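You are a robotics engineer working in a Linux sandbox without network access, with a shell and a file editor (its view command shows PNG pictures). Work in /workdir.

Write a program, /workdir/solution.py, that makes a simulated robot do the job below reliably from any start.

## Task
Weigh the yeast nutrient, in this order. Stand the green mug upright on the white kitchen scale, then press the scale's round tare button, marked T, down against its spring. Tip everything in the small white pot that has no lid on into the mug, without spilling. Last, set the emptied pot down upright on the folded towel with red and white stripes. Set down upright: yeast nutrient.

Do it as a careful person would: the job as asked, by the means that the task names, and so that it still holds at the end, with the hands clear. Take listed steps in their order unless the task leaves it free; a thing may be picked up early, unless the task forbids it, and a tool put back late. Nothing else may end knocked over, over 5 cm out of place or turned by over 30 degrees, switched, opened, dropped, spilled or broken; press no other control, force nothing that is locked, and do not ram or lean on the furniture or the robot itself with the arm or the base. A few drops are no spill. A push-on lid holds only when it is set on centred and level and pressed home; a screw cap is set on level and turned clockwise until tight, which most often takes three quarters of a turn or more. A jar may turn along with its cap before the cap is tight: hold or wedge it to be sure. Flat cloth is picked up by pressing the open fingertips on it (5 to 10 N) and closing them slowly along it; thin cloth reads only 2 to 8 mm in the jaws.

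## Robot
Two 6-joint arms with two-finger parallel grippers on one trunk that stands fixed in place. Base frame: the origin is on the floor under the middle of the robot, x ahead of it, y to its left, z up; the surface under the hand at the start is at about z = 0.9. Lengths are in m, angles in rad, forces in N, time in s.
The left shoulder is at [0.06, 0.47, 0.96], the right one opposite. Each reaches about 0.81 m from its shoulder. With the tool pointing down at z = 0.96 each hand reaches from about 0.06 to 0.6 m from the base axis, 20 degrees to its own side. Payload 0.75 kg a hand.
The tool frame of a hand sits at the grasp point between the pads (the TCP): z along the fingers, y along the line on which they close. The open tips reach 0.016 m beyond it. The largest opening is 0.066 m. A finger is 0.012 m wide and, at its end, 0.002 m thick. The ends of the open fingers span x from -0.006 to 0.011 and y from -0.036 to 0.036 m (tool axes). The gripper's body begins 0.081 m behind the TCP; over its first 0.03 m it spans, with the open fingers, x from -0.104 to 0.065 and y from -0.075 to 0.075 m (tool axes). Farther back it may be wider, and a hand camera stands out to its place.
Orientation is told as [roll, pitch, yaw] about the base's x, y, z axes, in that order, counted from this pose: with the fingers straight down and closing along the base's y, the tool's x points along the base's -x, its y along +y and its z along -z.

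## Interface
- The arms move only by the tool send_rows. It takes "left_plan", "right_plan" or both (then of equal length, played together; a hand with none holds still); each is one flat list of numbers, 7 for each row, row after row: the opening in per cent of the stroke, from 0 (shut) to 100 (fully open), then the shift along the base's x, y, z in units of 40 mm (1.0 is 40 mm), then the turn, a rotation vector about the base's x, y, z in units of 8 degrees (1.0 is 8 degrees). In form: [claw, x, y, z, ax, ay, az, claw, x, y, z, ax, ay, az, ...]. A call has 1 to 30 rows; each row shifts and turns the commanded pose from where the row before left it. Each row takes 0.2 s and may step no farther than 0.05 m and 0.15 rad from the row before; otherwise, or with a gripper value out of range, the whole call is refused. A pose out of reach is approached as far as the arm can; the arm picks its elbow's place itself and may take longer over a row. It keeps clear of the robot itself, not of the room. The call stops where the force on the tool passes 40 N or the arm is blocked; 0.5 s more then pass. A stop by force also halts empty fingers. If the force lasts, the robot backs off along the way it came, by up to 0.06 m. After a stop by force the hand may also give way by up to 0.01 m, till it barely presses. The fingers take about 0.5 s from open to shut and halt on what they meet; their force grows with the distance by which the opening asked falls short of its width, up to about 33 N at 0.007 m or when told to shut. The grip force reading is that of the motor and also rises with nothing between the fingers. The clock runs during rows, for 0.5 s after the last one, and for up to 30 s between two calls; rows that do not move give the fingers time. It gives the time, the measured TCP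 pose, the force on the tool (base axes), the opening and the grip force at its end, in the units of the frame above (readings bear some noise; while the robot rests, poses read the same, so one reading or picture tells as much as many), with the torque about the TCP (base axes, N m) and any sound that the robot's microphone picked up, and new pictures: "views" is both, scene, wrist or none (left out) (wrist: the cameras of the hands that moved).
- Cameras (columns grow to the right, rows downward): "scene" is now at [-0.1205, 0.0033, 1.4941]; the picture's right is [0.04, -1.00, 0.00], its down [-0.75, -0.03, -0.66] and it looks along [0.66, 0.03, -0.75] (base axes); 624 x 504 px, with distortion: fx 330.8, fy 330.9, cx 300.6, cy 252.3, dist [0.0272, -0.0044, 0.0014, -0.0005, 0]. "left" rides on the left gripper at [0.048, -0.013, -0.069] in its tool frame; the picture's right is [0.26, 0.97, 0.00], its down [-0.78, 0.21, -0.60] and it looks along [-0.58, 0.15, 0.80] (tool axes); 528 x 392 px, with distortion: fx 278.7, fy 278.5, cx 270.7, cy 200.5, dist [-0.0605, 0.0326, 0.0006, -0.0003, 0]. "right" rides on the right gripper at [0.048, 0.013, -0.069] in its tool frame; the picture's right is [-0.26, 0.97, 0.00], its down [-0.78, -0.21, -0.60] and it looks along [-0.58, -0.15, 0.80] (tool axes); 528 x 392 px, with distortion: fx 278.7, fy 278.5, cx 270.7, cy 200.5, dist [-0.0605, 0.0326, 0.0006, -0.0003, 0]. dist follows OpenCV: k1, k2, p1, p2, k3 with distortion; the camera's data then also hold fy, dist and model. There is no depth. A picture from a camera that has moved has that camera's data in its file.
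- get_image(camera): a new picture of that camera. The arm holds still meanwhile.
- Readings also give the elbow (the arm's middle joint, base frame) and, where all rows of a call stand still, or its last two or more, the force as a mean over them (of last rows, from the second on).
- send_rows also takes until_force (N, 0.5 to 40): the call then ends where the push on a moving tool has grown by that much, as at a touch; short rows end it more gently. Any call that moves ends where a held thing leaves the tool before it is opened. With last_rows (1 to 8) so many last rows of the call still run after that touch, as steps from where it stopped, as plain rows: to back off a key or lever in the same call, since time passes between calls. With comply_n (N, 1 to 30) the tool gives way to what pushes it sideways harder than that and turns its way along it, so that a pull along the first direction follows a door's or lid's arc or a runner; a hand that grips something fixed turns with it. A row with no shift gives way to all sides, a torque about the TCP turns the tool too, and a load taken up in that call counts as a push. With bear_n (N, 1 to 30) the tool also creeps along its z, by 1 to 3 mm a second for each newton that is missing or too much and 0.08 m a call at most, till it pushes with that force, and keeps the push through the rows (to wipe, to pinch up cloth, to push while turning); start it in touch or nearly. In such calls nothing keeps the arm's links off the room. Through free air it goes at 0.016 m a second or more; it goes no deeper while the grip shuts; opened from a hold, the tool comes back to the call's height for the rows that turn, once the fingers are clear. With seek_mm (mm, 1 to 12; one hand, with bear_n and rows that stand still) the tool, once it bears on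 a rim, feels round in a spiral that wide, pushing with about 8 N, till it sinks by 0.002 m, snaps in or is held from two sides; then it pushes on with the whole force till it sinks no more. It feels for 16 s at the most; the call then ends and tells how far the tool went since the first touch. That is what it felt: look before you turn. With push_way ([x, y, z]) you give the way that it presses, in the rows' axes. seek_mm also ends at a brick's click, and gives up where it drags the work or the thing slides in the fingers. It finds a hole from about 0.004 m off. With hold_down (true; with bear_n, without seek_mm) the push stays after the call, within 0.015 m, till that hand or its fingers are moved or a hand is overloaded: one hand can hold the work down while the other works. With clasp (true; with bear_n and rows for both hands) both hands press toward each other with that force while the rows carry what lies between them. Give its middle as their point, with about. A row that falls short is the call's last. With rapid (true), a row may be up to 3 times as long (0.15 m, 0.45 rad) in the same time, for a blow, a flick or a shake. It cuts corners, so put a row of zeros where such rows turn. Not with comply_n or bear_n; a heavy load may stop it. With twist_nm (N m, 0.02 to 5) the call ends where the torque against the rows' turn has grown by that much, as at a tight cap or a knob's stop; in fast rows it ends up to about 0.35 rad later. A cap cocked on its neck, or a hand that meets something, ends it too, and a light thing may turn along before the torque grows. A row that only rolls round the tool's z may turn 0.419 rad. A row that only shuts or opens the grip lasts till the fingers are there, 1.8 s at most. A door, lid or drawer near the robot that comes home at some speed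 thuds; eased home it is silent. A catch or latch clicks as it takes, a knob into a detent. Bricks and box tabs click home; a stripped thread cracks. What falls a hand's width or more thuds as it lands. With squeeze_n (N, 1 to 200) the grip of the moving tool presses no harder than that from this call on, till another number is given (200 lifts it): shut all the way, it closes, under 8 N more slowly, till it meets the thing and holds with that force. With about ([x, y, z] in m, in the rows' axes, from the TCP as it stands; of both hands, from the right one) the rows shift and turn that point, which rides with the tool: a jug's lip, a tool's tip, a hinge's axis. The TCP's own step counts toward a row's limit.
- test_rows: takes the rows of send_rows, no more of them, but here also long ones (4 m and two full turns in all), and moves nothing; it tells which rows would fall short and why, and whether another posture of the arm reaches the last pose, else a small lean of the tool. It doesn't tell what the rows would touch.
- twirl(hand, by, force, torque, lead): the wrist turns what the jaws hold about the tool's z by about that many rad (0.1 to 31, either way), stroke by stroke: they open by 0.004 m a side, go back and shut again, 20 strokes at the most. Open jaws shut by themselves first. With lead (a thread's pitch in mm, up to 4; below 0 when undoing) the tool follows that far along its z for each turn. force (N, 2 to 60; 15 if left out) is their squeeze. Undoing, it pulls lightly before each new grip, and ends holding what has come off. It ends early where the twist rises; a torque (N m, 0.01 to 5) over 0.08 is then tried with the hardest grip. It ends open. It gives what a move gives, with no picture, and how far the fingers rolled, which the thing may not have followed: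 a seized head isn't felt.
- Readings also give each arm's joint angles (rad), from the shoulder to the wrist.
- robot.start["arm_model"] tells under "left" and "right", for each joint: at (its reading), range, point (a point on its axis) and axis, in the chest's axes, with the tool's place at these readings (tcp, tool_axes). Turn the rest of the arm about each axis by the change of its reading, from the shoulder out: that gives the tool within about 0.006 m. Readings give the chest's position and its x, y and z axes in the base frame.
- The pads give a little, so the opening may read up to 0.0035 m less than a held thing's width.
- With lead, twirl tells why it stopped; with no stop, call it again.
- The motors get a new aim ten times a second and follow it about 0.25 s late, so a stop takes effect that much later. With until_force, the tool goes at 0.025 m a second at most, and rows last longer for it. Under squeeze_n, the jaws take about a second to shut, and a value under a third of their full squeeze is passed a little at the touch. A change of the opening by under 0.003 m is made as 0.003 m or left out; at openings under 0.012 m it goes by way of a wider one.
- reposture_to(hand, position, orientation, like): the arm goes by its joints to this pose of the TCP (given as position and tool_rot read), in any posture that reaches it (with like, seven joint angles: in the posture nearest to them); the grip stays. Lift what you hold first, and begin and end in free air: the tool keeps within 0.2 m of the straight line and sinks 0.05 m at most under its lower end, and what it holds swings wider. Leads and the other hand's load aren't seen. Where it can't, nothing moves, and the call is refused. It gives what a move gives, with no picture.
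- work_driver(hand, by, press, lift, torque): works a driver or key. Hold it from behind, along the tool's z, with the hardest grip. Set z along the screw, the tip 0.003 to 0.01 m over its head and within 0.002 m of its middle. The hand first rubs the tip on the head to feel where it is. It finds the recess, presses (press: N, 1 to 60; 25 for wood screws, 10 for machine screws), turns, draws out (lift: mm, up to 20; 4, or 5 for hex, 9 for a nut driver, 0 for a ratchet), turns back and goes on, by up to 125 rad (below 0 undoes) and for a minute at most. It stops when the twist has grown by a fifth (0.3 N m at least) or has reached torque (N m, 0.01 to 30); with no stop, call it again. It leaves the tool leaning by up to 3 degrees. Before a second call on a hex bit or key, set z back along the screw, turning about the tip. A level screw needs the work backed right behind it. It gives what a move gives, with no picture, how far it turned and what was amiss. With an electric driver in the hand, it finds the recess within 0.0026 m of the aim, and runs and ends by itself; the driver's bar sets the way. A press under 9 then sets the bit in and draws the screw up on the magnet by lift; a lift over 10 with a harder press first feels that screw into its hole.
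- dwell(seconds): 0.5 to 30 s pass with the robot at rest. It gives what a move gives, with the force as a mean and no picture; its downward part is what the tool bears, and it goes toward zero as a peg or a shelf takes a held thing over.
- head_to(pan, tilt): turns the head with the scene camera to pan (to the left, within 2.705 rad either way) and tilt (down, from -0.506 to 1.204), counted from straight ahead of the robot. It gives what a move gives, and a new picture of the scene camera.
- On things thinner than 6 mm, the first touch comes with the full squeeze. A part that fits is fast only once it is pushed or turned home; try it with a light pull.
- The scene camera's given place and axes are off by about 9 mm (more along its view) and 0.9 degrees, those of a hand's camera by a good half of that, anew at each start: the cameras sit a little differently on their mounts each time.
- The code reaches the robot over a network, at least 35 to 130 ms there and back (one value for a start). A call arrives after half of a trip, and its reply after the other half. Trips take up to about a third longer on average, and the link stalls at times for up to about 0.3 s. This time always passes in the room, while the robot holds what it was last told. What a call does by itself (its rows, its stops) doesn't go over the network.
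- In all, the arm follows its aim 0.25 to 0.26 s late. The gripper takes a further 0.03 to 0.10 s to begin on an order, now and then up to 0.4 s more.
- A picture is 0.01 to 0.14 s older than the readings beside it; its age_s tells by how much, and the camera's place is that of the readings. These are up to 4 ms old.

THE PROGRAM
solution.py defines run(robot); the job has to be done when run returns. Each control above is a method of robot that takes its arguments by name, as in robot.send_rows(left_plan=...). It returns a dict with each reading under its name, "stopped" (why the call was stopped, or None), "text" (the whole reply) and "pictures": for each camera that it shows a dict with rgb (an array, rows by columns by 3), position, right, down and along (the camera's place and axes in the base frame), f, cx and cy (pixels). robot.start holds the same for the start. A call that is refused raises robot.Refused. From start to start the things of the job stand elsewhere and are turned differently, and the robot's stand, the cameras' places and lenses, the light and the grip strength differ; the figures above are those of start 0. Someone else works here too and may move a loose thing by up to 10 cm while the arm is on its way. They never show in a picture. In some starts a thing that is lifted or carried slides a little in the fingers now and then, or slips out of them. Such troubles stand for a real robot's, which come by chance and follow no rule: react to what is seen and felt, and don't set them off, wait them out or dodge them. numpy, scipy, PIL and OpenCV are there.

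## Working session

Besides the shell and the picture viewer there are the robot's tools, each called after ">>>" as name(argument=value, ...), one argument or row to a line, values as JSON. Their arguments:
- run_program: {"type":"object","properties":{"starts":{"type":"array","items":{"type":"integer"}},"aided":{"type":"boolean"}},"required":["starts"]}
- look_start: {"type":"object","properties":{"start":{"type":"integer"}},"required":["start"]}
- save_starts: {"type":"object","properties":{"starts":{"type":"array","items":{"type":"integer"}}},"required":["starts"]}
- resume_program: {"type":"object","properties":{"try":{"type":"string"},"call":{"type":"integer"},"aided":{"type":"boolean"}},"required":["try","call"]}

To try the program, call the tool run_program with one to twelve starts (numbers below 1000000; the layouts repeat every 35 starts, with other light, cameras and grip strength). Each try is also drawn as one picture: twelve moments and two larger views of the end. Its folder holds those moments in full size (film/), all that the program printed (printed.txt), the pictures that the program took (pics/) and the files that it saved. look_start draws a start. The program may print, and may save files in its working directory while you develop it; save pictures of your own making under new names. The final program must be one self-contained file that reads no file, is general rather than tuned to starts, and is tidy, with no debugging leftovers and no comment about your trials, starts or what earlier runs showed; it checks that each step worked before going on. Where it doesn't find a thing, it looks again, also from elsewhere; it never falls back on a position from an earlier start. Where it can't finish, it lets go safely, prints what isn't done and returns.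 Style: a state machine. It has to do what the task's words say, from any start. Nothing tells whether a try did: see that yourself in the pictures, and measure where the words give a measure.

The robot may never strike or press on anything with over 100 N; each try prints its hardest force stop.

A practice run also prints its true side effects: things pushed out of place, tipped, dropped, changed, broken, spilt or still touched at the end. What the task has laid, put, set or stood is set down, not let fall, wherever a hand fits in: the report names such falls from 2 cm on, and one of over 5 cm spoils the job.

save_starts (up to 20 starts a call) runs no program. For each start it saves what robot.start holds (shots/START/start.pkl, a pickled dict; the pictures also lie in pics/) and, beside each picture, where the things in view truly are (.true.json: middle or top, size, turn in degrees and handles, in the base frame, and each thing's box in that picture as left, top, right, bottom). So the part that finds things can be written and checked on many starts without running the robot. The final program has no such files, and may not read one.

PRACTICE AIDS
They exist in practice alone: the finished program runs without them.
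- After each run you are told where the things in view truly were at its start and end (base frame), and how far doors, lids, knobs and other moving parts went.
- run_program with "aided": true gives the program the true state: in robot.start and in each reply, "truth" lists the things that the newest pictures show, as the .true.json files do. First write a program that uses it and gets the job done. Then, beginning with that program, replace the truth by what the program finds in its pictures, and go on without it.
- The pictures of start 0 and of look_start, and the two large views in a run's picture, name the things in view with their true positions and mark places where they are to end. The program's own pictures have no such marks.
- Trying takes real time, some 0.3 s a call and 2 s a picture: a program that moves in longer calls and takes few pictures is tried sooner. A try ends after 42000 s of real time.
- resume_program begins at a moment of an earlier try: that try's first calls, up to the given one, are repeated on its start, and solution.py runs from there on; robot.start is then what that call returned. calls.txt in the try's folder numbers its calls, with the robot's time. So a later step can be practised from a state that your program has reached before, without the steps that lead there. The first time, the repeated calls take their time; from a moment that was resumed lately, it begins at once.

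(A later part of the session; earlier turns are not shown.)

>>> run_program(
  starts=[210,211,212,213,214,215,216,217,218,219,220,221],
  aided=false,
)

```text
start 210: the program ran to its end; ended at 305 s after 132 calls; force stops 0; side effects: none; picture: runs/023_start210/film.png
truly, at the start (base frame, m): mug middle [0.489, 0.173, 0.947], turned -172.0 degrees; kitchen scale pan top [0.448, 0.0, 0.918], turned -90.0 degrees; kitchen scale tare button middle [0.344, -0.055, 0.919], slid to -0.0 (shut 0.0, open 0.002); yeast nutrient pot middle [0.292, -0.18, 0.93], turned -114.0 degrees; folded tea towel middle [0.531, -0.204, 0.908], turned 109.0 degrees; tea towel middle [0.45, 0.432, 0.903], its own corners [[0.275, 0.534, 0.901], [0.278, 0.529, 0.903], [0.284, 0.531, 0.904], [0.289, 0.531, 0.906]], 26% lying open; induction plate heat dial middle [0.619, -0.55, 0.937], turned to 210.0 degrees (shut 210.0, open 0.0)
truly, at the end (base frame, m): mug middle [0.427, 0.002, 0.965], turned 174.0 degrees; kitchen scale pan top [0.448, 0.0, 0.918], turned -90.0 degrees; kitchen scale tare button middle [0.344, -0.055, 0.919], slid to -0.0 (shut 0.0, open 0.002); yeast nutrient pot middle [0.525, -0.191, 0.947], turned -126.0 degrees; folded tea towel middle [0.531, -0.204, 0.908], turned 109.0 degrees; tea towel middle [0.45, 0.432, 0.903], its own corners [[0.275, 0.534, 0.901], [0.278, 0.529, 0.903], [0.284, 0.531, 0.904], [0.289, 0.531, 0.906]], 26% lying open; induction plate heat dial middle [0.619, -0.55, 0.937], turned to 210.0 degrees (shut 210.0, open 0.0)
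truly, parts that move: kitchen scale tare button slides from 0 (shut) to 2 (open) mm: -0 at the start, -0 to 2 on the way, -0 at the end; induction plate heat dial turns from 210 (shut) to 0 (open) degrees: 210 at the start, 210 to 210 on the way, 210 at the end; kettle switch turns from 0 (shut) to 14 (open) degrees: 0 at the start, 0 to 0 on the way, 0 at the end; kettle lid turns from 0 (shut) to 82 (open) degrees: -0 at the start, -0 to -0 on the way, -0 at the end; narrow top drawer slides from 0 (shut) to 420 (open) mm: 0 at the start, 0 to 0 on the way, 0 at the end; narrow middle drawer slides from 0 (shut) to 420 (open) mm: 0 at the start, 0 to 0 on the way, 0 at the end
Done.

start 211: the program ran to its end; ended at 295 s after 131 calls; force stops 0; side effects: none; picture: runs/023_start211/film.png
truly, at the start (base frame, m): mug middle [0.382, 0.174, 0.947], turned -53.0 degrees; kitchen scale pan top [0.448, 0.0, 0.918], turned -90.0 degrees; kitchen scale tare button middle [0.344, -0.055, 0.919], slid to -0.0 (shut 0.0, open 0.002); yeast nutrient pot middle [0.267, -0.096, 0.93], turned 61.0 degrees; folded tea towel middle [0.467, -0.215, 0.908], turned 16.0 degrees; tea towel middle [0.45, 0.432, 0.903], its own corners [[0.275, 0.534, 0.901], [0.278, 0.529, 0.903], [0.284, 0.531, 0.904], [0.289, 0.531, 0.906]], 26% lying open; induction plate heat dial middle [0.619, -0.55, 0.937], turned to 210.0 degrees (shut 210.0, open 0.0)
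truly, at the end (base frame, m): mug middle [0.451, -0.013, 0.965], turned -65.0 degrees; kitchen scale tare button middle [0.344, -0.055, 0.919], slid to -0.0 (shut 0.0, open 0.002); yeast nutrient pot middle [0.466, -0.219, 0.947], turned 32.0 degrees; folded tea towel middle [0.467, -0.215, 0.908], turned 17.0 degrees; tea towel middle [0.45, 0.432, 0.903], its own corners [[0.275, 0.534, 0.901], [0.278, 0.529, 0.903], [0.284, 0.531, 0.904], [0.289, 0.531, 0.906]], 26% lying open; induction plate heat dial middle [0.619, -0.55, 0.937], turned to 210.0 degrees (shut 210.0, open 0.0)
truly, parts that move: kitchen scale tare button slides from 0 (shut) to 2 (open) mm: -0 at the start, -0 to 2 on the way, -0 at the end; induction plate heat dial turns from 210 (shut) to 0 (open) degrees: 210 at the start, 210 to 210 on the way, 210 at the end; kettle switch turns from 0 (shut) to 14 (open) degrees: 0 at the start, 0 to 0 on the way, 0 at the end; kettle lid turns from 0 (shut) to 82 (open) degrees: -0 at the start, -0 to -0 on the way, -0 at the end; narrow top drawer slides from 0 (shut) to 420 (open) mm: 0 at the start, 0 to 0 on the way, 0 at the end; narrow middle drawer slides from 0 (shut) to 420 (open) mm: 0 at the start, 0 to 0 on the way, 0 at the end
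Done.

start 212: the program ran to its end; ended at 299 s after 130 calls; force stops 0; side effects: none; picture: runs/023_start212/film.png
truly, at the start (base frame, m): mug middle [0.552, 0.223, 0.947], turned -44.0 degrees; kitchen scale pan top [0.498, 0.05, 0.918], turned -90.0 degrees; kitchen scale tare button middle [0.394, -0.005, 0.919], slid to -0.0 (shut 0.0, open 0.002); yeast nutrient pot middle [0.324, -0.021, 0.93], turned 33.0 degrees; folded tea towel middle [0.524, -0.204, 0.908], turned -175.0 degrees; tea towel middle [0.5, 0.482, 0.903], its own corners [[0.325, 0.584, 0.901], [0.328, 0.579, 0.903], [0.334, 0.581, 0.904], [0.339, 0.581, 0.906]], 26% lying open; induction plate heat dial middle [0.669, -0.5, 0.937], turned to 210.0 degrees (shut 210.0, open 0.0)
truly, at the end (base frame, m): mug middle [0.504, 0.037, 0.965], turned -61.0 degrees; kitchen scale tare button middle [0.394, -0.005, 0.919], slid to -0.0 (shut 0.0, open 0.002); yeast nutrient pot middle [0.516, -0.204, 0.947], turned 2.0 degrees; folded tea towel middle [0.524, -0.204, 0.908], turned -175.0 degrees; tea towel middle [0.5, 0.482, 0.903], its own corners [[0.325, 0.584, 0.901], [0.328, 0.579, 0.903], [0.334, 0.581, 0.904], [0.339, 0.581, 0.906]], 26% lying open; induction plate heat dial middle [0.669, -0.5, 0.937], turned to 210.0 degrees (shut 210.0, open 0.0)
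truly, parts that move: kitchen scale tare button slides from 0 (shut) to 2 (open) mm: -0 at the start, -0 to 2 on the way, -0 at the end; induction plate heat dial turns from 210 (shut) to 0 (open) degrees: 210 at the start, 210 to 210 on the way, 210 at the end; kettle switch turns from 0 (shut) to 14 (open) degrees: 0 at the start, 0 to 0 on the way, 0 at the end; narrow top drawer slides from 0 (shut) to 420 (open) mm: 0 at the start, 0 to 0 on the way, 0 at the end; kettle lid turns from 0 (shut) to 82 (open) degrees: -0 at the start, -0 to -0 on the way, -0 at the end; narrow middle drawer slides from 0 (shut) to 420 (open) mm: 0 at the start, 0 to 0 on the way, 0 at the end
Done.

start 213: the program ran to its end; ended at 322 s after 140 calls; force stops 0; side effects: none; picture: runs/023_start213/film.png
truly, at the start (base frame, m): mug middle [0.513, 0.166, 0.947], turned -144.0 degrees; kitchen scale pan top [0.448, 0.0, 0.918], turned -90.0 degrees; kitchen scale tare button middle [0.344, -0.055, 0.919], slid to -0.0 (shut 0.0, open 0.002); yeast nutrient pot middle [0.315, -0.206, 0.93], turned 43.0 degrees; folded tea towel middle [0.54, -0.21, 0.908], turned -90.0 degrees; tea towel middle [0.45, 0.432, 0.903], its own corners [[0.275, 0.534, 0.901], [0.278, 0.529, 0.903], [0.284, 0.531, 0.904], [0.289, 0.531, 0.906]], 26% lying open; induction plate heat dial middle [0.619, -0.55, 0.937], turned to 210.0 degrees (shut 210.0, open 0.0)
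truly, at the end (base frame, m): mug middle [0.431, -0.008, 0.965], turned -154.0 degrees; kitchen scale pan top [0.448, 0.0, 0.918], turned -90.0 degrees; kitchen scale tare button middle [0.344, -0.055, 0.919], slid to -0.0 (shut 0.0, open 0.002); yeast nutrient pot middle [0.541, -0.196, 0.947], turned 31.0 degrees; folded tea towel middle [0.54, -0.21, 0.908], turned -90.0 degrees; tea towel middle [0.45, 0.432, 0.903], its own corners [[0.275, 0.534, 0.901], [0.278, 0.529, 0.903], [0.284, 0.531, 0.904], [0.289, 0.531, 0.906]], 26% lying open; induction plate heat dial middle [0.619, -0.55, 0.937], turned to 210.0 degrees (shut 210.0, open 0.0)
truly, parts that move: kitchen scale tare button slides from 0 (shut) to 2 (open) mm: -0 at the start, -0 to 2 on the way, -0 at the end; induction plate heat dial turns from 210 (shut) to 0 (open) degrees: 210 at the start, 210 to 210 on the way, 210 at the end; kettle switch turns from 0 (shut) to 14 (open) degrees: 0 at the start, 0 to 0 on the way, 0 at the end; kettle lid turns from 0 (shut) to 82 (open) degrees: -0 at the start, -0 to -0 on the way, -0 at the end; narrow top drawer slides from 0 (shut) to 420 (open) mm: 0 at the start, 0 to 0 on the way, 0 at the end; narrow middle drawer slides from 0 (shut) to 420 (open) mm: 0 at the start, 0 to 0 on the way, 0 at the end
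take_mug: the green mug has gone from its place
Done.

start 214: the program ran to its end; ended at 301 s after 130 calls; force stops 0; side effects: none; picture: runs/023_start214/film.png
truly, at the start (base frame, m): mug middle [0.44, 0.21, 0.947], turned -157.0 degrees; kitchen scale pan top [0.448, 0.05, 0.918], turned -90.0 degrees; kitchen scale tare button middle [0.344, -0.005, 0.919], slid to -0.0 (shut 0.0, open 0.002); yeast nutrient pot middle [0.283, -0.111, 0.93], turned 84.0 degrees; folded tea towel middle [0.474, -0.287, 0.908], turned 86.0 degrees; tea towel middle [0.45, 0.482, 0.903], its own corners [[0.275, 0.584, 0.901], [0.278, 0.579, 0.903], [0.284, 0.581, 0.904], [0.289, 0.581, 0.906]], 26% lying open; induction plate heat dial middle [0.619, -0.5, 0.937], turned to 210.0 degrees (shut 210.0, open 0.0)
truly, at the end (base frame, m): mug middle [0.428, 0.046, 0.965], turned -167.0 degrees; kitchen scale pan top [0.448, 0.05, 0.918], turned -90.0 degrees; kitchen scale tare button middle [0.344, -0.005, 0.919], slid to -0.0 (shut 0.0, open 0.002); yeast nutrient pot middle [0.473, -0.279, 0.947], turned 51.0 degrees; folded tea towel middle [0.474, -0.287, 0.908], turned 86.0 degrees; tea towel middle [0.45, 0.482, 0.903], its own corners [[0.275, 0.584, 0.901], [0.278, 0.579, 0.903], [0.284, 0.581, 0.904], [0.289, 0.581, 0.906]], 26% lying open; induction plate heat dial middle [0.619, -0.5, 0.937], turned to 210.0 degrees (shut 210.0, open 0.0); measuring jug middle [0.7, 0.365, 0.972], turned -90.0 degrees
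truly, parts that move: kitchen scale tare button slides from 0 (shut) to 2 (open) mm: -0 at the start, -0 to 2 on the way, -0 at the end; induction plate heat dial turns from 210 (shut) to 0 (open) degrees: 210 at the start, 210 to 210 on the way, 210 at the end; kettle switch turns from 0 (shut) to 14 (open) degrees: 0 at the start, 0 to 0 on the way, 0 at the end; kettle lid turns from 0 (shut) to 82 (open) degrees: -0 at the start, -0 to -0 on the way, -0 at the end; narrow top drawer slides from 0 (shut) to 420 (open) mm: 0 at the start, 0 to 0 on the way, 0 at the end; narrow middle drawer slides from 0 (shut) to 420 (open) mm: 0 at the start, 0 to 0 on the way, 0 at the end
Done.

start 215: the program ran to its end; ended at 300 s after 129 calls; force stops 0; side effects: none; picture: runs/023_start215/film.png
truly, at the start (base frame, m): mug middle [0.378, 0.162, 0.947], turned 88.0 degrees; kitchen scale pan top [0.448, 0.0, 0.918], turned -90.0 degrees; kitchen scale tare button middle [0.344, -0.055, 0.919], slid to -0.0 (shut 0.0, open 0.002); yeast nutrient pot middle [0.281, -0.098, 0.93], turned -86.0 degrees; folded tea towel middle [0.501, -0.31, 0.908], turned 152.0 degrees; tea towel middle [0.45, 0.432, 0.903], its own corners [[0.275, 0.534, 0.901], [0.278, 0.529, 0.903], [0.284, 0.531, 0.904], [0.289, 0.531, 0.906]], 26% lying open; induction plate heat dial middle [0.619, -0.55, 0.937], turned to 210.0 degrees (shut 210.0, open 0.0)
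truly, at the end (base frame, m): mug middle [0.456, -0.005, 0.965], turned 35.0 degrees; kitchen scale pan top [0.448, 0.0, 0.918], turned -90.0 degrees; kitchen scale tare button middle [0.344, -0.055, 0.919], slid to -0.0 (shut 0.0, open 0.002); yeast nutrient pot middle [0.497, -0.299, 0.947], turned -133.0 degrees; folded tea towel middle [0.504, -0.308, 0.908], turned 152.0 degrees; tea towel middle [0.45, 0.432, 0.903], its own corners [[0.275, 0.534, 0.901], [0.278, 0.529, 0.903], [0.284, 0.531, 0.904], [0.289, 0.531, 0.906]], 26% lying open; induction plate heat dial middle [0.619, -0.55, 0.937], turned to 210.0 degrees (shut 210.0, open 0.0)
truly, parts that move: kitchen scale tare button slides from 0 (shut) to 2 (open) mm: -0 at the start, -0 to 2 on the way, -0 at the end; induction plate heat dial turns from 210 (shut) to 0 (open) degrees: 210 at the start, 210 to 210 on the way, 210 at the end; kettle switch turns from 0 (shut) to 14 (open) degrees: 0 at the start, 0 to 0 on the way, 0 at the end; kettle lid turns from 0 (shut) to 82 (open) degrees: -0 at the start, -0 to -0 on the way, -0 at the end; narrow top drawer slides from 0 (shut) to 420 (open) mm: 0 at the start, 0 to 0 on the way, 0 at the end; narrow middle drawer slides from 0 (shut) to 420 (open) mm: 0 at the start, 0 to 0 on the way, 0 at the end
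Done.

start 216: the program ran to its end; ended at 292 s after 128 calls; force stops 0; side effects: none; picture: runs/023_start216/film.png
truly, at the start (base frame, m): mug middle [0.475, 0.229, 0.947], turned -167.0 degrees; kitchen scale pan top [0.448, 0.05, 0.918], turned -90.0 degrees; kitchen scale tare button middle [0.344, -0.005, 0.919], slid to -0.0 (shut 0.0, open 0.002); yeast nutrient pot middle [0.263, -0.084, 0.93], turned -26.0 degrees; folded tea towel middle [0.54, -0.16, 0.908], turned -90.0 degrees; tea towel middle [0.45, 0.482, 0.903], its own corners [[0.275, 0.584, 0.901], [0.278, 0.579, 0.903], [0.284, 0.581, 0.904], [0.289, 0.581, 0.906]], 26% lying open; induction plate heat dial middle [0.619, -0.5, 0.937], turned to 210.0 degrees (shut 210.0, open 0.0)
truly, at the end (base frame, m): mug middle [0.425, 0.054, 0.965], turned 177.0 degrees; kitchen scale tare button middle [0.344, -0.005, 0.919], slid to -0.0 (shut 0.0, open 0.002); yeast nutrient pot middle [0.533, -0.15, 0.947], turned -53.0 degrees; folded tea towel middle [0.54, -0.16, 0.908], turned -90.0 degrees; tea towel middle [0.45, 0.482, 0.903], its own corners [[0.275, 0.584, 0.901], [0.278, 0.579, 0.903], [0.284, 0.581, 0.904], [0.289, 0.581, 0.906]], 26% lying open; induction plate heat dial middle [0.619, -0.5, 0.937], turned to 210.0 degrees (shut 210.0, open 0.0)
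truly, parts that move: kitchen scale tare button slides from 0 (shut) to 2 (open) mm: -0 at the start, -0 to 2 on the way, -0 at the end; induction plate heat dial turns from 210 (shut) to 0 (open) degrees: 210 at the start, 210 to 210 on the way, 210 at the end; kettle switch turns from 0 (shut) to 14 (open) degrees: 0 at the start, 0 to 0 on the way, 0 at the end; kettle lid turns from 0 (shut) to 82 (open) degrees: -0 at the start, -0 to -0 on the way, -0 at the end; narrow top drawer slides from 0 (shut) to 420 (open) mm: 0 at the start, 0 to 0 on the way, 0 at the end; narrow middle drawer slides from 0 (shut) to 420 (open) mm: 0 at the start, 0 to 0 on the way, 0 at the end
Done.

start 217: the program ran to its end; ended at 302 s after 126 calls; force stops 0; side effects: none; picture: runs/023_start217/film.png
truly, at the start (base frame, m): mug middle [0.41, 0.278, 0.947], turned 86.0 degrees; kitchen scale pan top [0.448, 0.1, 0.918], turned -90.0 degrees; kitchen scale tare button middle [0.344, 0.045, 0.919], slid to -0.0 (shut 0.0, open 0.002); yeast nutrient pot middle [0.314, -0.172, 0.93], turned -156.0 degrees; folded tea towel middle [0.485, -0.217, 0.908], turned 72.0 degrees; tea towel middle [0.45, 0.532, 0.903], its own corners [[0.275, 0.634, 0.901], [0.278, 0.629, 0.903], [0.284, 0.631, 0.904], [0.289, 0.631, 0.906]], 26% lying open; induction plate heat dial middle [0.619, -0.45, 0.937], turned to 210.0 degrees (shut 210.0, open 0.0); measuring jug middle [0.7, 0.415, 0.972], turned -90.0 degrees
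truly, at the end (base frame, m): mug middle [0.45, 0.119, 0.965], turned 72.0 degrees; kitchen scale tare button middle [0.344, 0.045, 0.919], slid to -0.0 (shut 0.0, open 0.002); yeast nutrient pot middle [0.483, -0.217, 0.947], turned -177.0 degrees; folded tea towel middle [0.485, -0.217, 0.908], turned 72.0 degrees; tea towel middle [0.45, 0.532, 0.903], its own corners [[0.275, 0.634, 0.901], [0.278, 0.629, 0.903], [0.284, 0.631, 0.904], [0.289, 0.631, 0.906]], 26% lying open; induction plate heat dial middle [0.619, -0.45, 0.937], turned to 210.0 degrees (shut 210.0, open 0.0); measuring jug middle [0.7, 0.415, 0.972], turned -90.0 degrees
truly, parts that move: kitchen scale tare button slides from 0 (shut) to 2 (open) mm: -0 at the start, -0 to 2 on the way, -0 at the end; induction plate heat dial turns from 210 (shut) to 0 (open) degrees: 210 at the start, 210 to 210 on the way, 210 at the end; kettle switch turns from 0 (shut) to 14 (open) degrees: 0 at the start, 0 to 0 on the way, 0 at the end; kettle lid turns from 0 (shut) to 82 (open) degrees: -0 at the start, -0 to -0 on the way, -0 at the end; narrow top drawer slides from 0 (shut) to 420 (open) mm: 0 at the start, 0 to 0 on the way, 0 at the end; narrow middle drawer slides from 0 (shut) to 420 (open) mm: 0 at the start, 0 to 0 on the way, 0 at the end
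Done.

start 218: the program ran to its end; ended at 321 s after 143 calls; force stops 0; side effects: none; picture: runs/023_start218/film.png
truly, at the start (base frame, m): mug middle [0.365, 0.191, 0.947], turned 145.0 degrees; kitchen scale pan top [0.448, 0.0, 0.918], turned -90.0 degrees; kitchen scale tare button middle [0.344, -0.055, 0.919], slid to -0.0 (shut 0.0, open 0.002); yeast nutrient pot middle [0.249, -0.125, 0.93], turned -86.0 degrees; folded tea towel middle [0.511, -0.239, 0.908], turned -180.0 degrees; tea towel middle [0.45, 0.432, 0.903], its own corners [[0.275, 0.534, 0.901], [0.278, 0.529, 0.903], [0.284, 0.531, 0.904], [0.289, 0.531, 0.906]], 26% lying open; induction plate heat dial middle [0.619, -0.55, 0.937], turned to 210.0 degrees (shut 210.0, open 0.0)
truly, at the end (base frame, m): mug middle [0.435, 0.018, 0.965], turned 133.0 degrees; kitchen scale tare button middle [0.344, -0.055, 0.919], slid to -0.0 (shut 0.0, open 0.002); yeast nutrient pot middle [0.507, -0.243, 0.947], turned -121.0 degrees; folded tea towel middle [0.511, -0.239, 0.908], turned -180.0 degrees; tea towel middle [0.45, 0.432, 0.903], its own corners [[0.275, 0.534, 0.901], [0.278, 0.529, 0.903], [0.284, 0.531, 0.904], [0.289, 0.531, 0.906]], 26% lying open; induction plate heat dial middle [0.619, -0.55, 0.937], turned to 210.0 degrees (shut 210.0, open 0.0)
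truly, parts that move: kitchen scale tare button slides from 0 (shut) to 2 (open) mm: -0 at the start, -0 to 2 on the way, -0 at the end; induction plate heat dial turns from 210 (shut) to 0 (open) degrees: 210 at the start, 210 to 210 on the way, 210 at the end; kettle switch turns from 0 (shut) to 14 (open) degrees: 0 at the start, 0 to 0 on the way, 0 at the end; kettle lid turns from 0 (shut) to 82 (open) degrees: -0 at the start, -0 to -0 on the way, -0 at the end; narrow top drawer slides from 0 (shut) to 420 (open) mm: 0 at the start, 0 to 0 on the way, 0 at the end; narrow middle drawer slides from 0 (shut) to 420 (open) mm: 0 at the start, 0 to 0 on the way, 0 at the end
take_mug: the green mug has gone from its place
Done.

start 219: the program ran to its end; ended at 298 s after 130 calls; force stops 0; side effects: none; picture: runs/023_start219/film.png
truly, at the start (base frame, m): mug middle [0.404, 0.217, 0.947], turned -35.0 degrees; kitchen scale pan top [0.448, 0.0, 0.918], turned -90.0 degrees; kitchen scale tare button middle [0.344, -0.055, 0.919], slid to -0.0 (shut 0.0, open 0.002); yeast nutrient pot middle [0.31, -0.14, 0.93], turned -152.0 degrees; folded tea towel middle [0.54, -0.21, 0.908], turned -90.0 degrees; tea towel middle [0.45, 0.432, 0.903], its own corners [[0.275, 0.534, 0.901], [0.278, 0.529, 0.903], [0.284, 0.531, 0.904], [0.289, 0.531, 0.906]], 26% lying open; induction plate heat dial middle [0.619, -0.55, 0.937], turned to 210.0 degrees (shut 210.0, open 0.0)
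truly, at the end (base frame, m): mug middle [0.451, -0.026, 0.965], turned -75.0 degrees; kitchen scale pan top [0.448, 0.0, 0.918], turned -90.0 degrees; kitchen scale tare button middle [0.344, -0.055, 0.919], slid to -0.0 (shut 0.0, open 0.002); yeast nutrient pot middle [0.538, -0.202, 0.947], turned -179.0 degrees; folded tea towel middle [0.54, -0.21, 0.908], turned -90.0 degrees; tea towel middle [0.45, 0.432, 0.903], its own corners [[0.275, 0.534, 0.901], [0.278, 0.529, 0.903], [0.284, 0.531, 0.904], [0.289, 0.531, 0.906]], 26% lying open; induction plate heat dial middle [0.619, -0.55, 0.937], turned to 210.0 degrees (shut 210.0, open 0.0)
truly, parts that move: kitchen scale tare button slides from 0 (shut) to 2 (open) mm: -0 at the start, -0 to 2 on the way, -0 at the end; induction plate heat dial turns from 210 (shut) to 0 (open) degrees: 210 at the start, 210 to 210 on the way, 210 at the end; kettle switch turns from 0 (shut) to 14 (open) degrees: 0 at the start, 0 to 0 on the way, 0 at the end; kettle lid turns from 0 (shut) to 82 (open) degrees: -0 at the start, -0 to -0 on the way, -0 at the end; narrow top drawer slides from 0 (shut) to 420 (open) mm: 0 at the start, 0 to 0 on the way, 0 at the end; narrow middle drawer slides from 0 (shut) to 420 (open) mm: 0 at the start, 0 to 0 on the way, 0 at the end
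Done.

start 220: the program ran to its end; ended at 298 s after 132 calls; force stops 0; side effects: none; picture: runs/023_start220/film.png
truly, at the start (base frame, m): mug middle [0.5, 0.299, 0.947], turned 81.0 degrees; kitchen scale pan top [0.448, 0.1, 0.918], turned -90.0 degrees; kitchen scale tare button middle [0.344, 0.045, 0.919], slid to -0.0 (shut 0.0, open 0.002); yeast nutrient pot middle [0.333, -0.178, 0.93], turned 152.0 degrees; folded tea towel middle [0.504, -0.149, 0.908], turned -154.0 degrees; tea towel middle [0.45, 0.532, 0.903], its own corners [[0.275, 0.634, 0.901], [0.278, 0.629, 0.903], [0.284, 0.631, 0.904], [0.289, 0.631, 0.906]], 26% lying open; induction plate heat dial middle [0.619, -0.45, 0.937], turned to 210.0 degrees (shut 210.0, open 0.0); measuring jug middle [0.7, 0.415, 0.972], turned -90.0 degrees
truly, at the end (base frame, m): mug middle [0.456, 0.117, 0.965], turned 60.0 degrees; kitchen scale pan top [0.448, 0.1, 0.918], turned -90.0 degrees; kitchen scale tare button middle [0.344, 0.045, 0.919], slid to -0.0 (shut 0.0, open 0.002); yeast nutrient pot middle [0.508, -0.154, 0.947], turned 148.0 degrees; folded tea towel middle [0.504, -0.149, 0.908], turned -154.0 degrees; tea towel middle [0.45, 0.532, 0.903], its own corners [[0.275, 0.634, 0.901], [0.278, 0.629, 0.903], [0.284, 0.631, 0.904], [0.289, 0.631, 0.906]], 26% lying open; induction plate heat dial middle [0.619, -0.45, 0.937], turned to 210.0 degrees (shut 210.0, open 0.0)
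truly, parts that move: kitchen scale tare button slides from 0 (shut) to 2 (open) mm: -0 at the start, -0 to 2 on the way, -0 at the end; induction plate heat dial turns from 210 (shut) to 0 (open) degrees: 210 at the start, 210 to 210 on the way, 210 at the end; kettle switch turns from 0 (shut) to 14 (open) degrees: 0 at the start, 0 to 0 on the way, 0 at the end; narrow top drawer slides from 0 (shut) to 420 (open) mm: 0 at the start, 0 to 0 on the way, 0 at the end; kettle lid turns from 0 (shut) to 82 (open) degrees: -0 at the start, -0 to -0 on the way, -0 at the end; narrow middle drawer slides from 0 (shut) to 420 (open) mm: 0 at the start, 0 to 0 on the way, 0 at the end
Done.

start 221: the program ran to its end; ended at 303 s after 129 calls; force stops 0; side effects: none; picture: runs/023_start221/film.png
truly, at the start (base frame, m): mug middle [0.53, 0.163, 0.947], turned -98.0 degrees; kitchen scale pan top [0.448, 0.0, 0.918], turned -90.0 degrees; kitchen scale tare button middle [0.344, -0.055, 0.919], slid to -0.0 (shut 0.0, open 0.002); yeast nutrient pot middle [0.374, -0.259, 0.93], turned 77.0 degrees; folded tea towel middle [0.54, -0.21, 0.908], turned -90.0 degrees; tea towel middle [0.45, 0.432, 0.903], its own corners [[0.275, 0.534, 0.901], [0.278, 0.529, 0.903], [0.284, 0.531, 0.904], [0.289, 0.531, 0.906]], 26% lying open; induction plate heat dial middle [0.619, -0.55, 0.937], turned to 210.0 degrees (shut 210.0, open 0.0)
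truly, at the end (base frame, m): mug middle [0.435, -0.008, 0.965], turned -115.0 degrees; kitchen scale tare button middle [0.344, -0.055, 0.919], slid to -0.0 (shut 0.0, open 0.002); yeast nutrient pot middle [0.545, -0.206, 0.947], turned 80.0 degrees; folded tea towel middle [0.54, -0.21, 0.908], turned -90.0 degrees; tea towel middle [0.45, 0.432, 0.903], its own corners [[0.275, 0.534, 0.901], [0.278, 0.529, 0.903], [0.284, 0.531, 0.904], [0.289, 0.531, 0.906]], 26% lying open; induction plate heat dial middle [0.619, -0.55, 0.937], turned to 210.0 degrees (shut 210.0, open 0.0)
truly, parts that move: kitchen scale tare button slides from 0 (shut) to 2 (open) mm: -0 at the start, -0 to 2 on the way, -0 at the end; induction plate heat dial turns from 210 (shut) to 0 (open) degrees: 210 at the start, 210 to 210 on the way, 210 at the end; kettle switch turns from 0 (shut) to 14 (open) degrees: 0 at the start, 0 to 0 on the way, 0 at the end; kettle lid turns from 0 (shut) to 82 (open) degrees: -0 at the start, -0 to -0 on the way, -0 at the end; narrow top drawer slides from 0 (shut) to 420 (open) mm: 0 at the start, 0 to 0 on the way, 0 at the end; narrow middle drawer slides from 0 (shut) to 420 (open) mm: 0 at the start, 0 to 0 on the way, 0 at the end
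Done.
```

View /workdir/runs/023_start219/film.png

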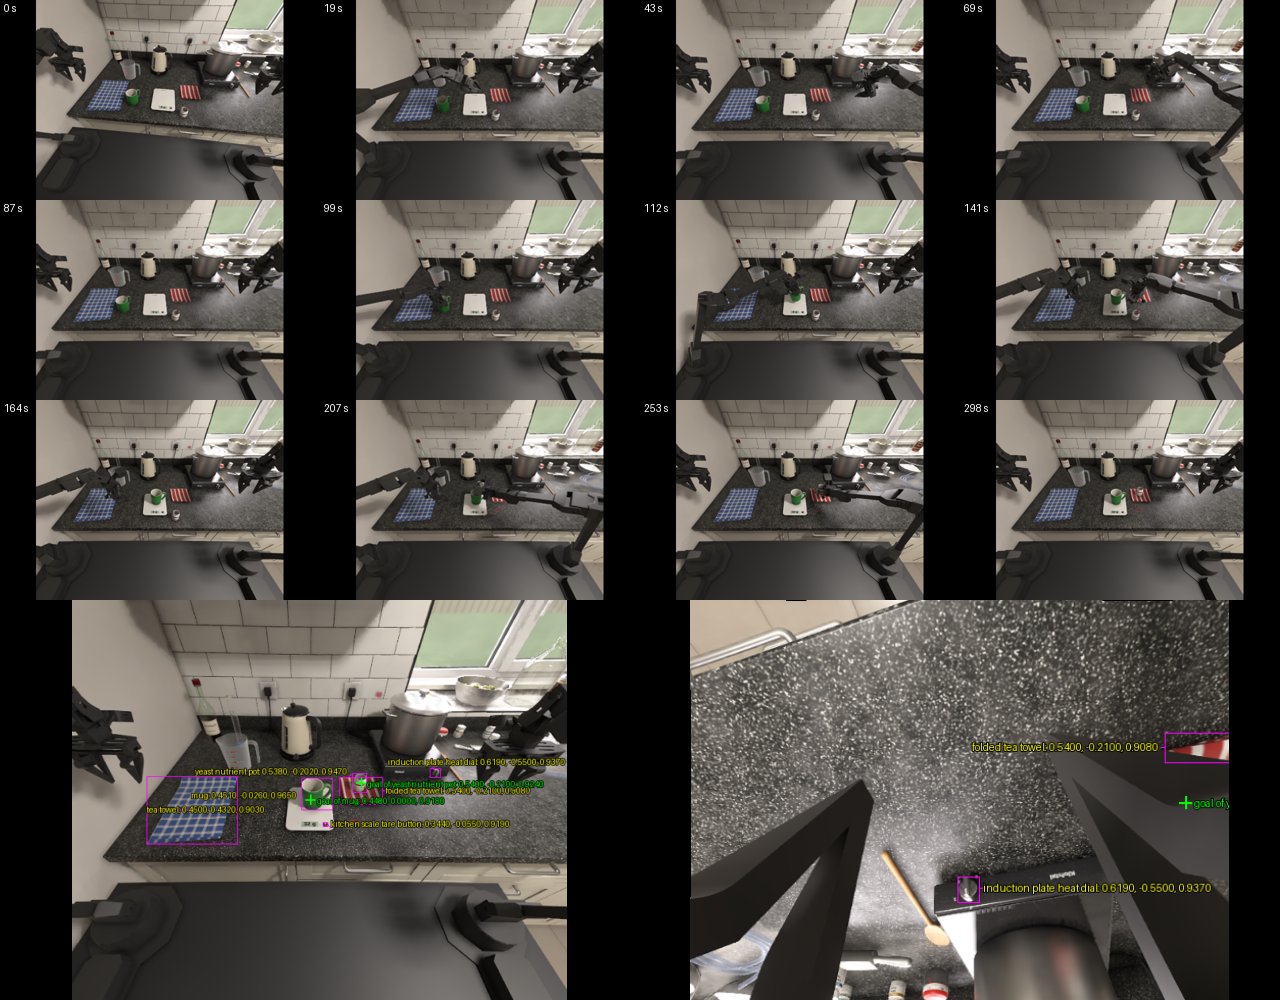

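```bash
cd /workdir/runs/023_start219; ls . pics film | head -120; cat printed.txt; tail -25 calls.txt | cut -c1-160; cat pics/$(ls pics | grep json | tail -1) | head -c 900
```

```text
.:
calls.txt
film
film.png
pics
printed.txt
solution.py

film:
00_0s.png
01_19s.png
02_43s.png
03_69s.png
04_87s.png
05_99s.png
06_112s.png
07_141s.png
08_164s.png
09_207s.png
10_253s.png
11_298s.png

pics:
000_left.json
000_left.png
000_right.json
000_right.png
000_scene.json
000_scene.png
001_scene.json
001_scene.png
004_left.json
004_left.png
007_left.json
007_left.png
011_left.json
011_left.png
014_left.json
014_left.png
017_left.json
017_left.png
022_right.json
022_right.png
025_right.json
025_right.png
029_right.json
029_right.png
032_right.json
032_right.png
035_right.json
035_right.png
038_scene.json
038_scene.png
041_left.json
041_left.png
045_scene.json
045_scene.png
046_scene.json
046_scene.png
048_left.json
048_left.png
051_left.json
051_left.png
053_left.json
053_left.png
056_left.json
056_left.png
063_scene.json
063_scene.png
076_left.json
076_left.png
077_scene.json
077_scene.png
079_right.json
079_right.png
080_left.json
080_left.png
084_right.json
084_right.png
086_right.json
086_right.png
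094_left.json
094_left.png
097_scene.json
097_scene.png
098_scene.json
098_scene.png
100_right.json
100_right.png
103_right.json
103_right.png
105_right.json
105_right.png
107_right.json
107_right.png
111_right.json
111_right.png
115_left.json
115_left.png
116_right.json
116_right.png
118_left.json
118_left.png
119_right.json
119_right.png
126_left.json
126_left.png
129_left.json
129_left.png
138_scene.json
138_scene.png
139_right.json
139_right.png
153_scene.json
153_scene.png
155_right.json
155_right.png
159_left.json
159_left.png
Done.
106 249.4 s send_rows
107 252.4 s send_rows
108 252.5 s get_image
109 253.4 s send_rows
110 255.4 s send_rows
111 257.3 s send_rows
112 258.9 s send_rows
113 260.5 s send_rows
114 262.1 s send_rows
115 263.7 s send_rows
116 265.4 s send_rows
117 266.4 s send_rows
118 268.2 s send_rows
119 271.6 s send_rows
120 274.6 s send_rows
121 278.6 s send_rows
122 278.8 s get_image
123 282.7 s send_rows
124 283.5 s send_rows
125 285.3 s send_rows
126 288.9 s send_rows
127 292.5 s send_rows
128 293.3 s send_rows
129 294.7 s send_rows
130 298.3 s send_rows
{"position": [0.2598, 0.2221, 1.1345], "right": [0.7256, 0.6712, -0.1513], "down": [0.3452, -0.165, 0.924], "along": [0.5953, -0.7227, -0.3514], "f": 278.7, "cx": 270.7, "cy": 200.5, "fy": 278.5, "dist": [-0.0605, 0.0326, 0.0006, -0.0003, 0], "model": "radial", "age_s": 0.038}
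```

```bash
cd /workdir/dev; cat > ends.py <<'E'
import sys,glob,cv2,numpy as np,importlib.util,json,os
sp=importlib.util.spec_from_file_location('S','/workdir/solution.py');S=importlib.util.module_from_spec(sp);sp.loader.exec_module(S)
rows=[]
for d in sorted(sum([glob.glob(f'/workdir/runs/{p}*') for p in sys.argv[1:]],[])):
    L=sorted(glob.glob(d+'/pics/*_left.png'));R=sorted(glob.glob(d+'/pics/*_right.png'))
    l=cv2.imread(L[-1]);r=cv2.imread(R[-1])
    l=cv2.rotate(l[:250,120:460],cv2.ROTATE_180);l=cv2.resize(l,(272,200),interpolation=cv2.INTER_AREA)
    r=cv2.resize(r[40:200,190:350],(200,200),interpolation=cv2.INTER_CUBIC)
    im=np.hstack([l,r]);cv2.putText(im,d.split('start')[-1],(4,18),0,0.6,(0,255,255),2);rows.append(im)
while len(rows)%3: rows.append(0*rows[0])
cv2.imwrite('z.png',np.vstack([np.hstack(rows[i:i+3]) for i in range(0,len(rows),3)]))
E
python3 ends.py 023
```

```text
(no output)
```

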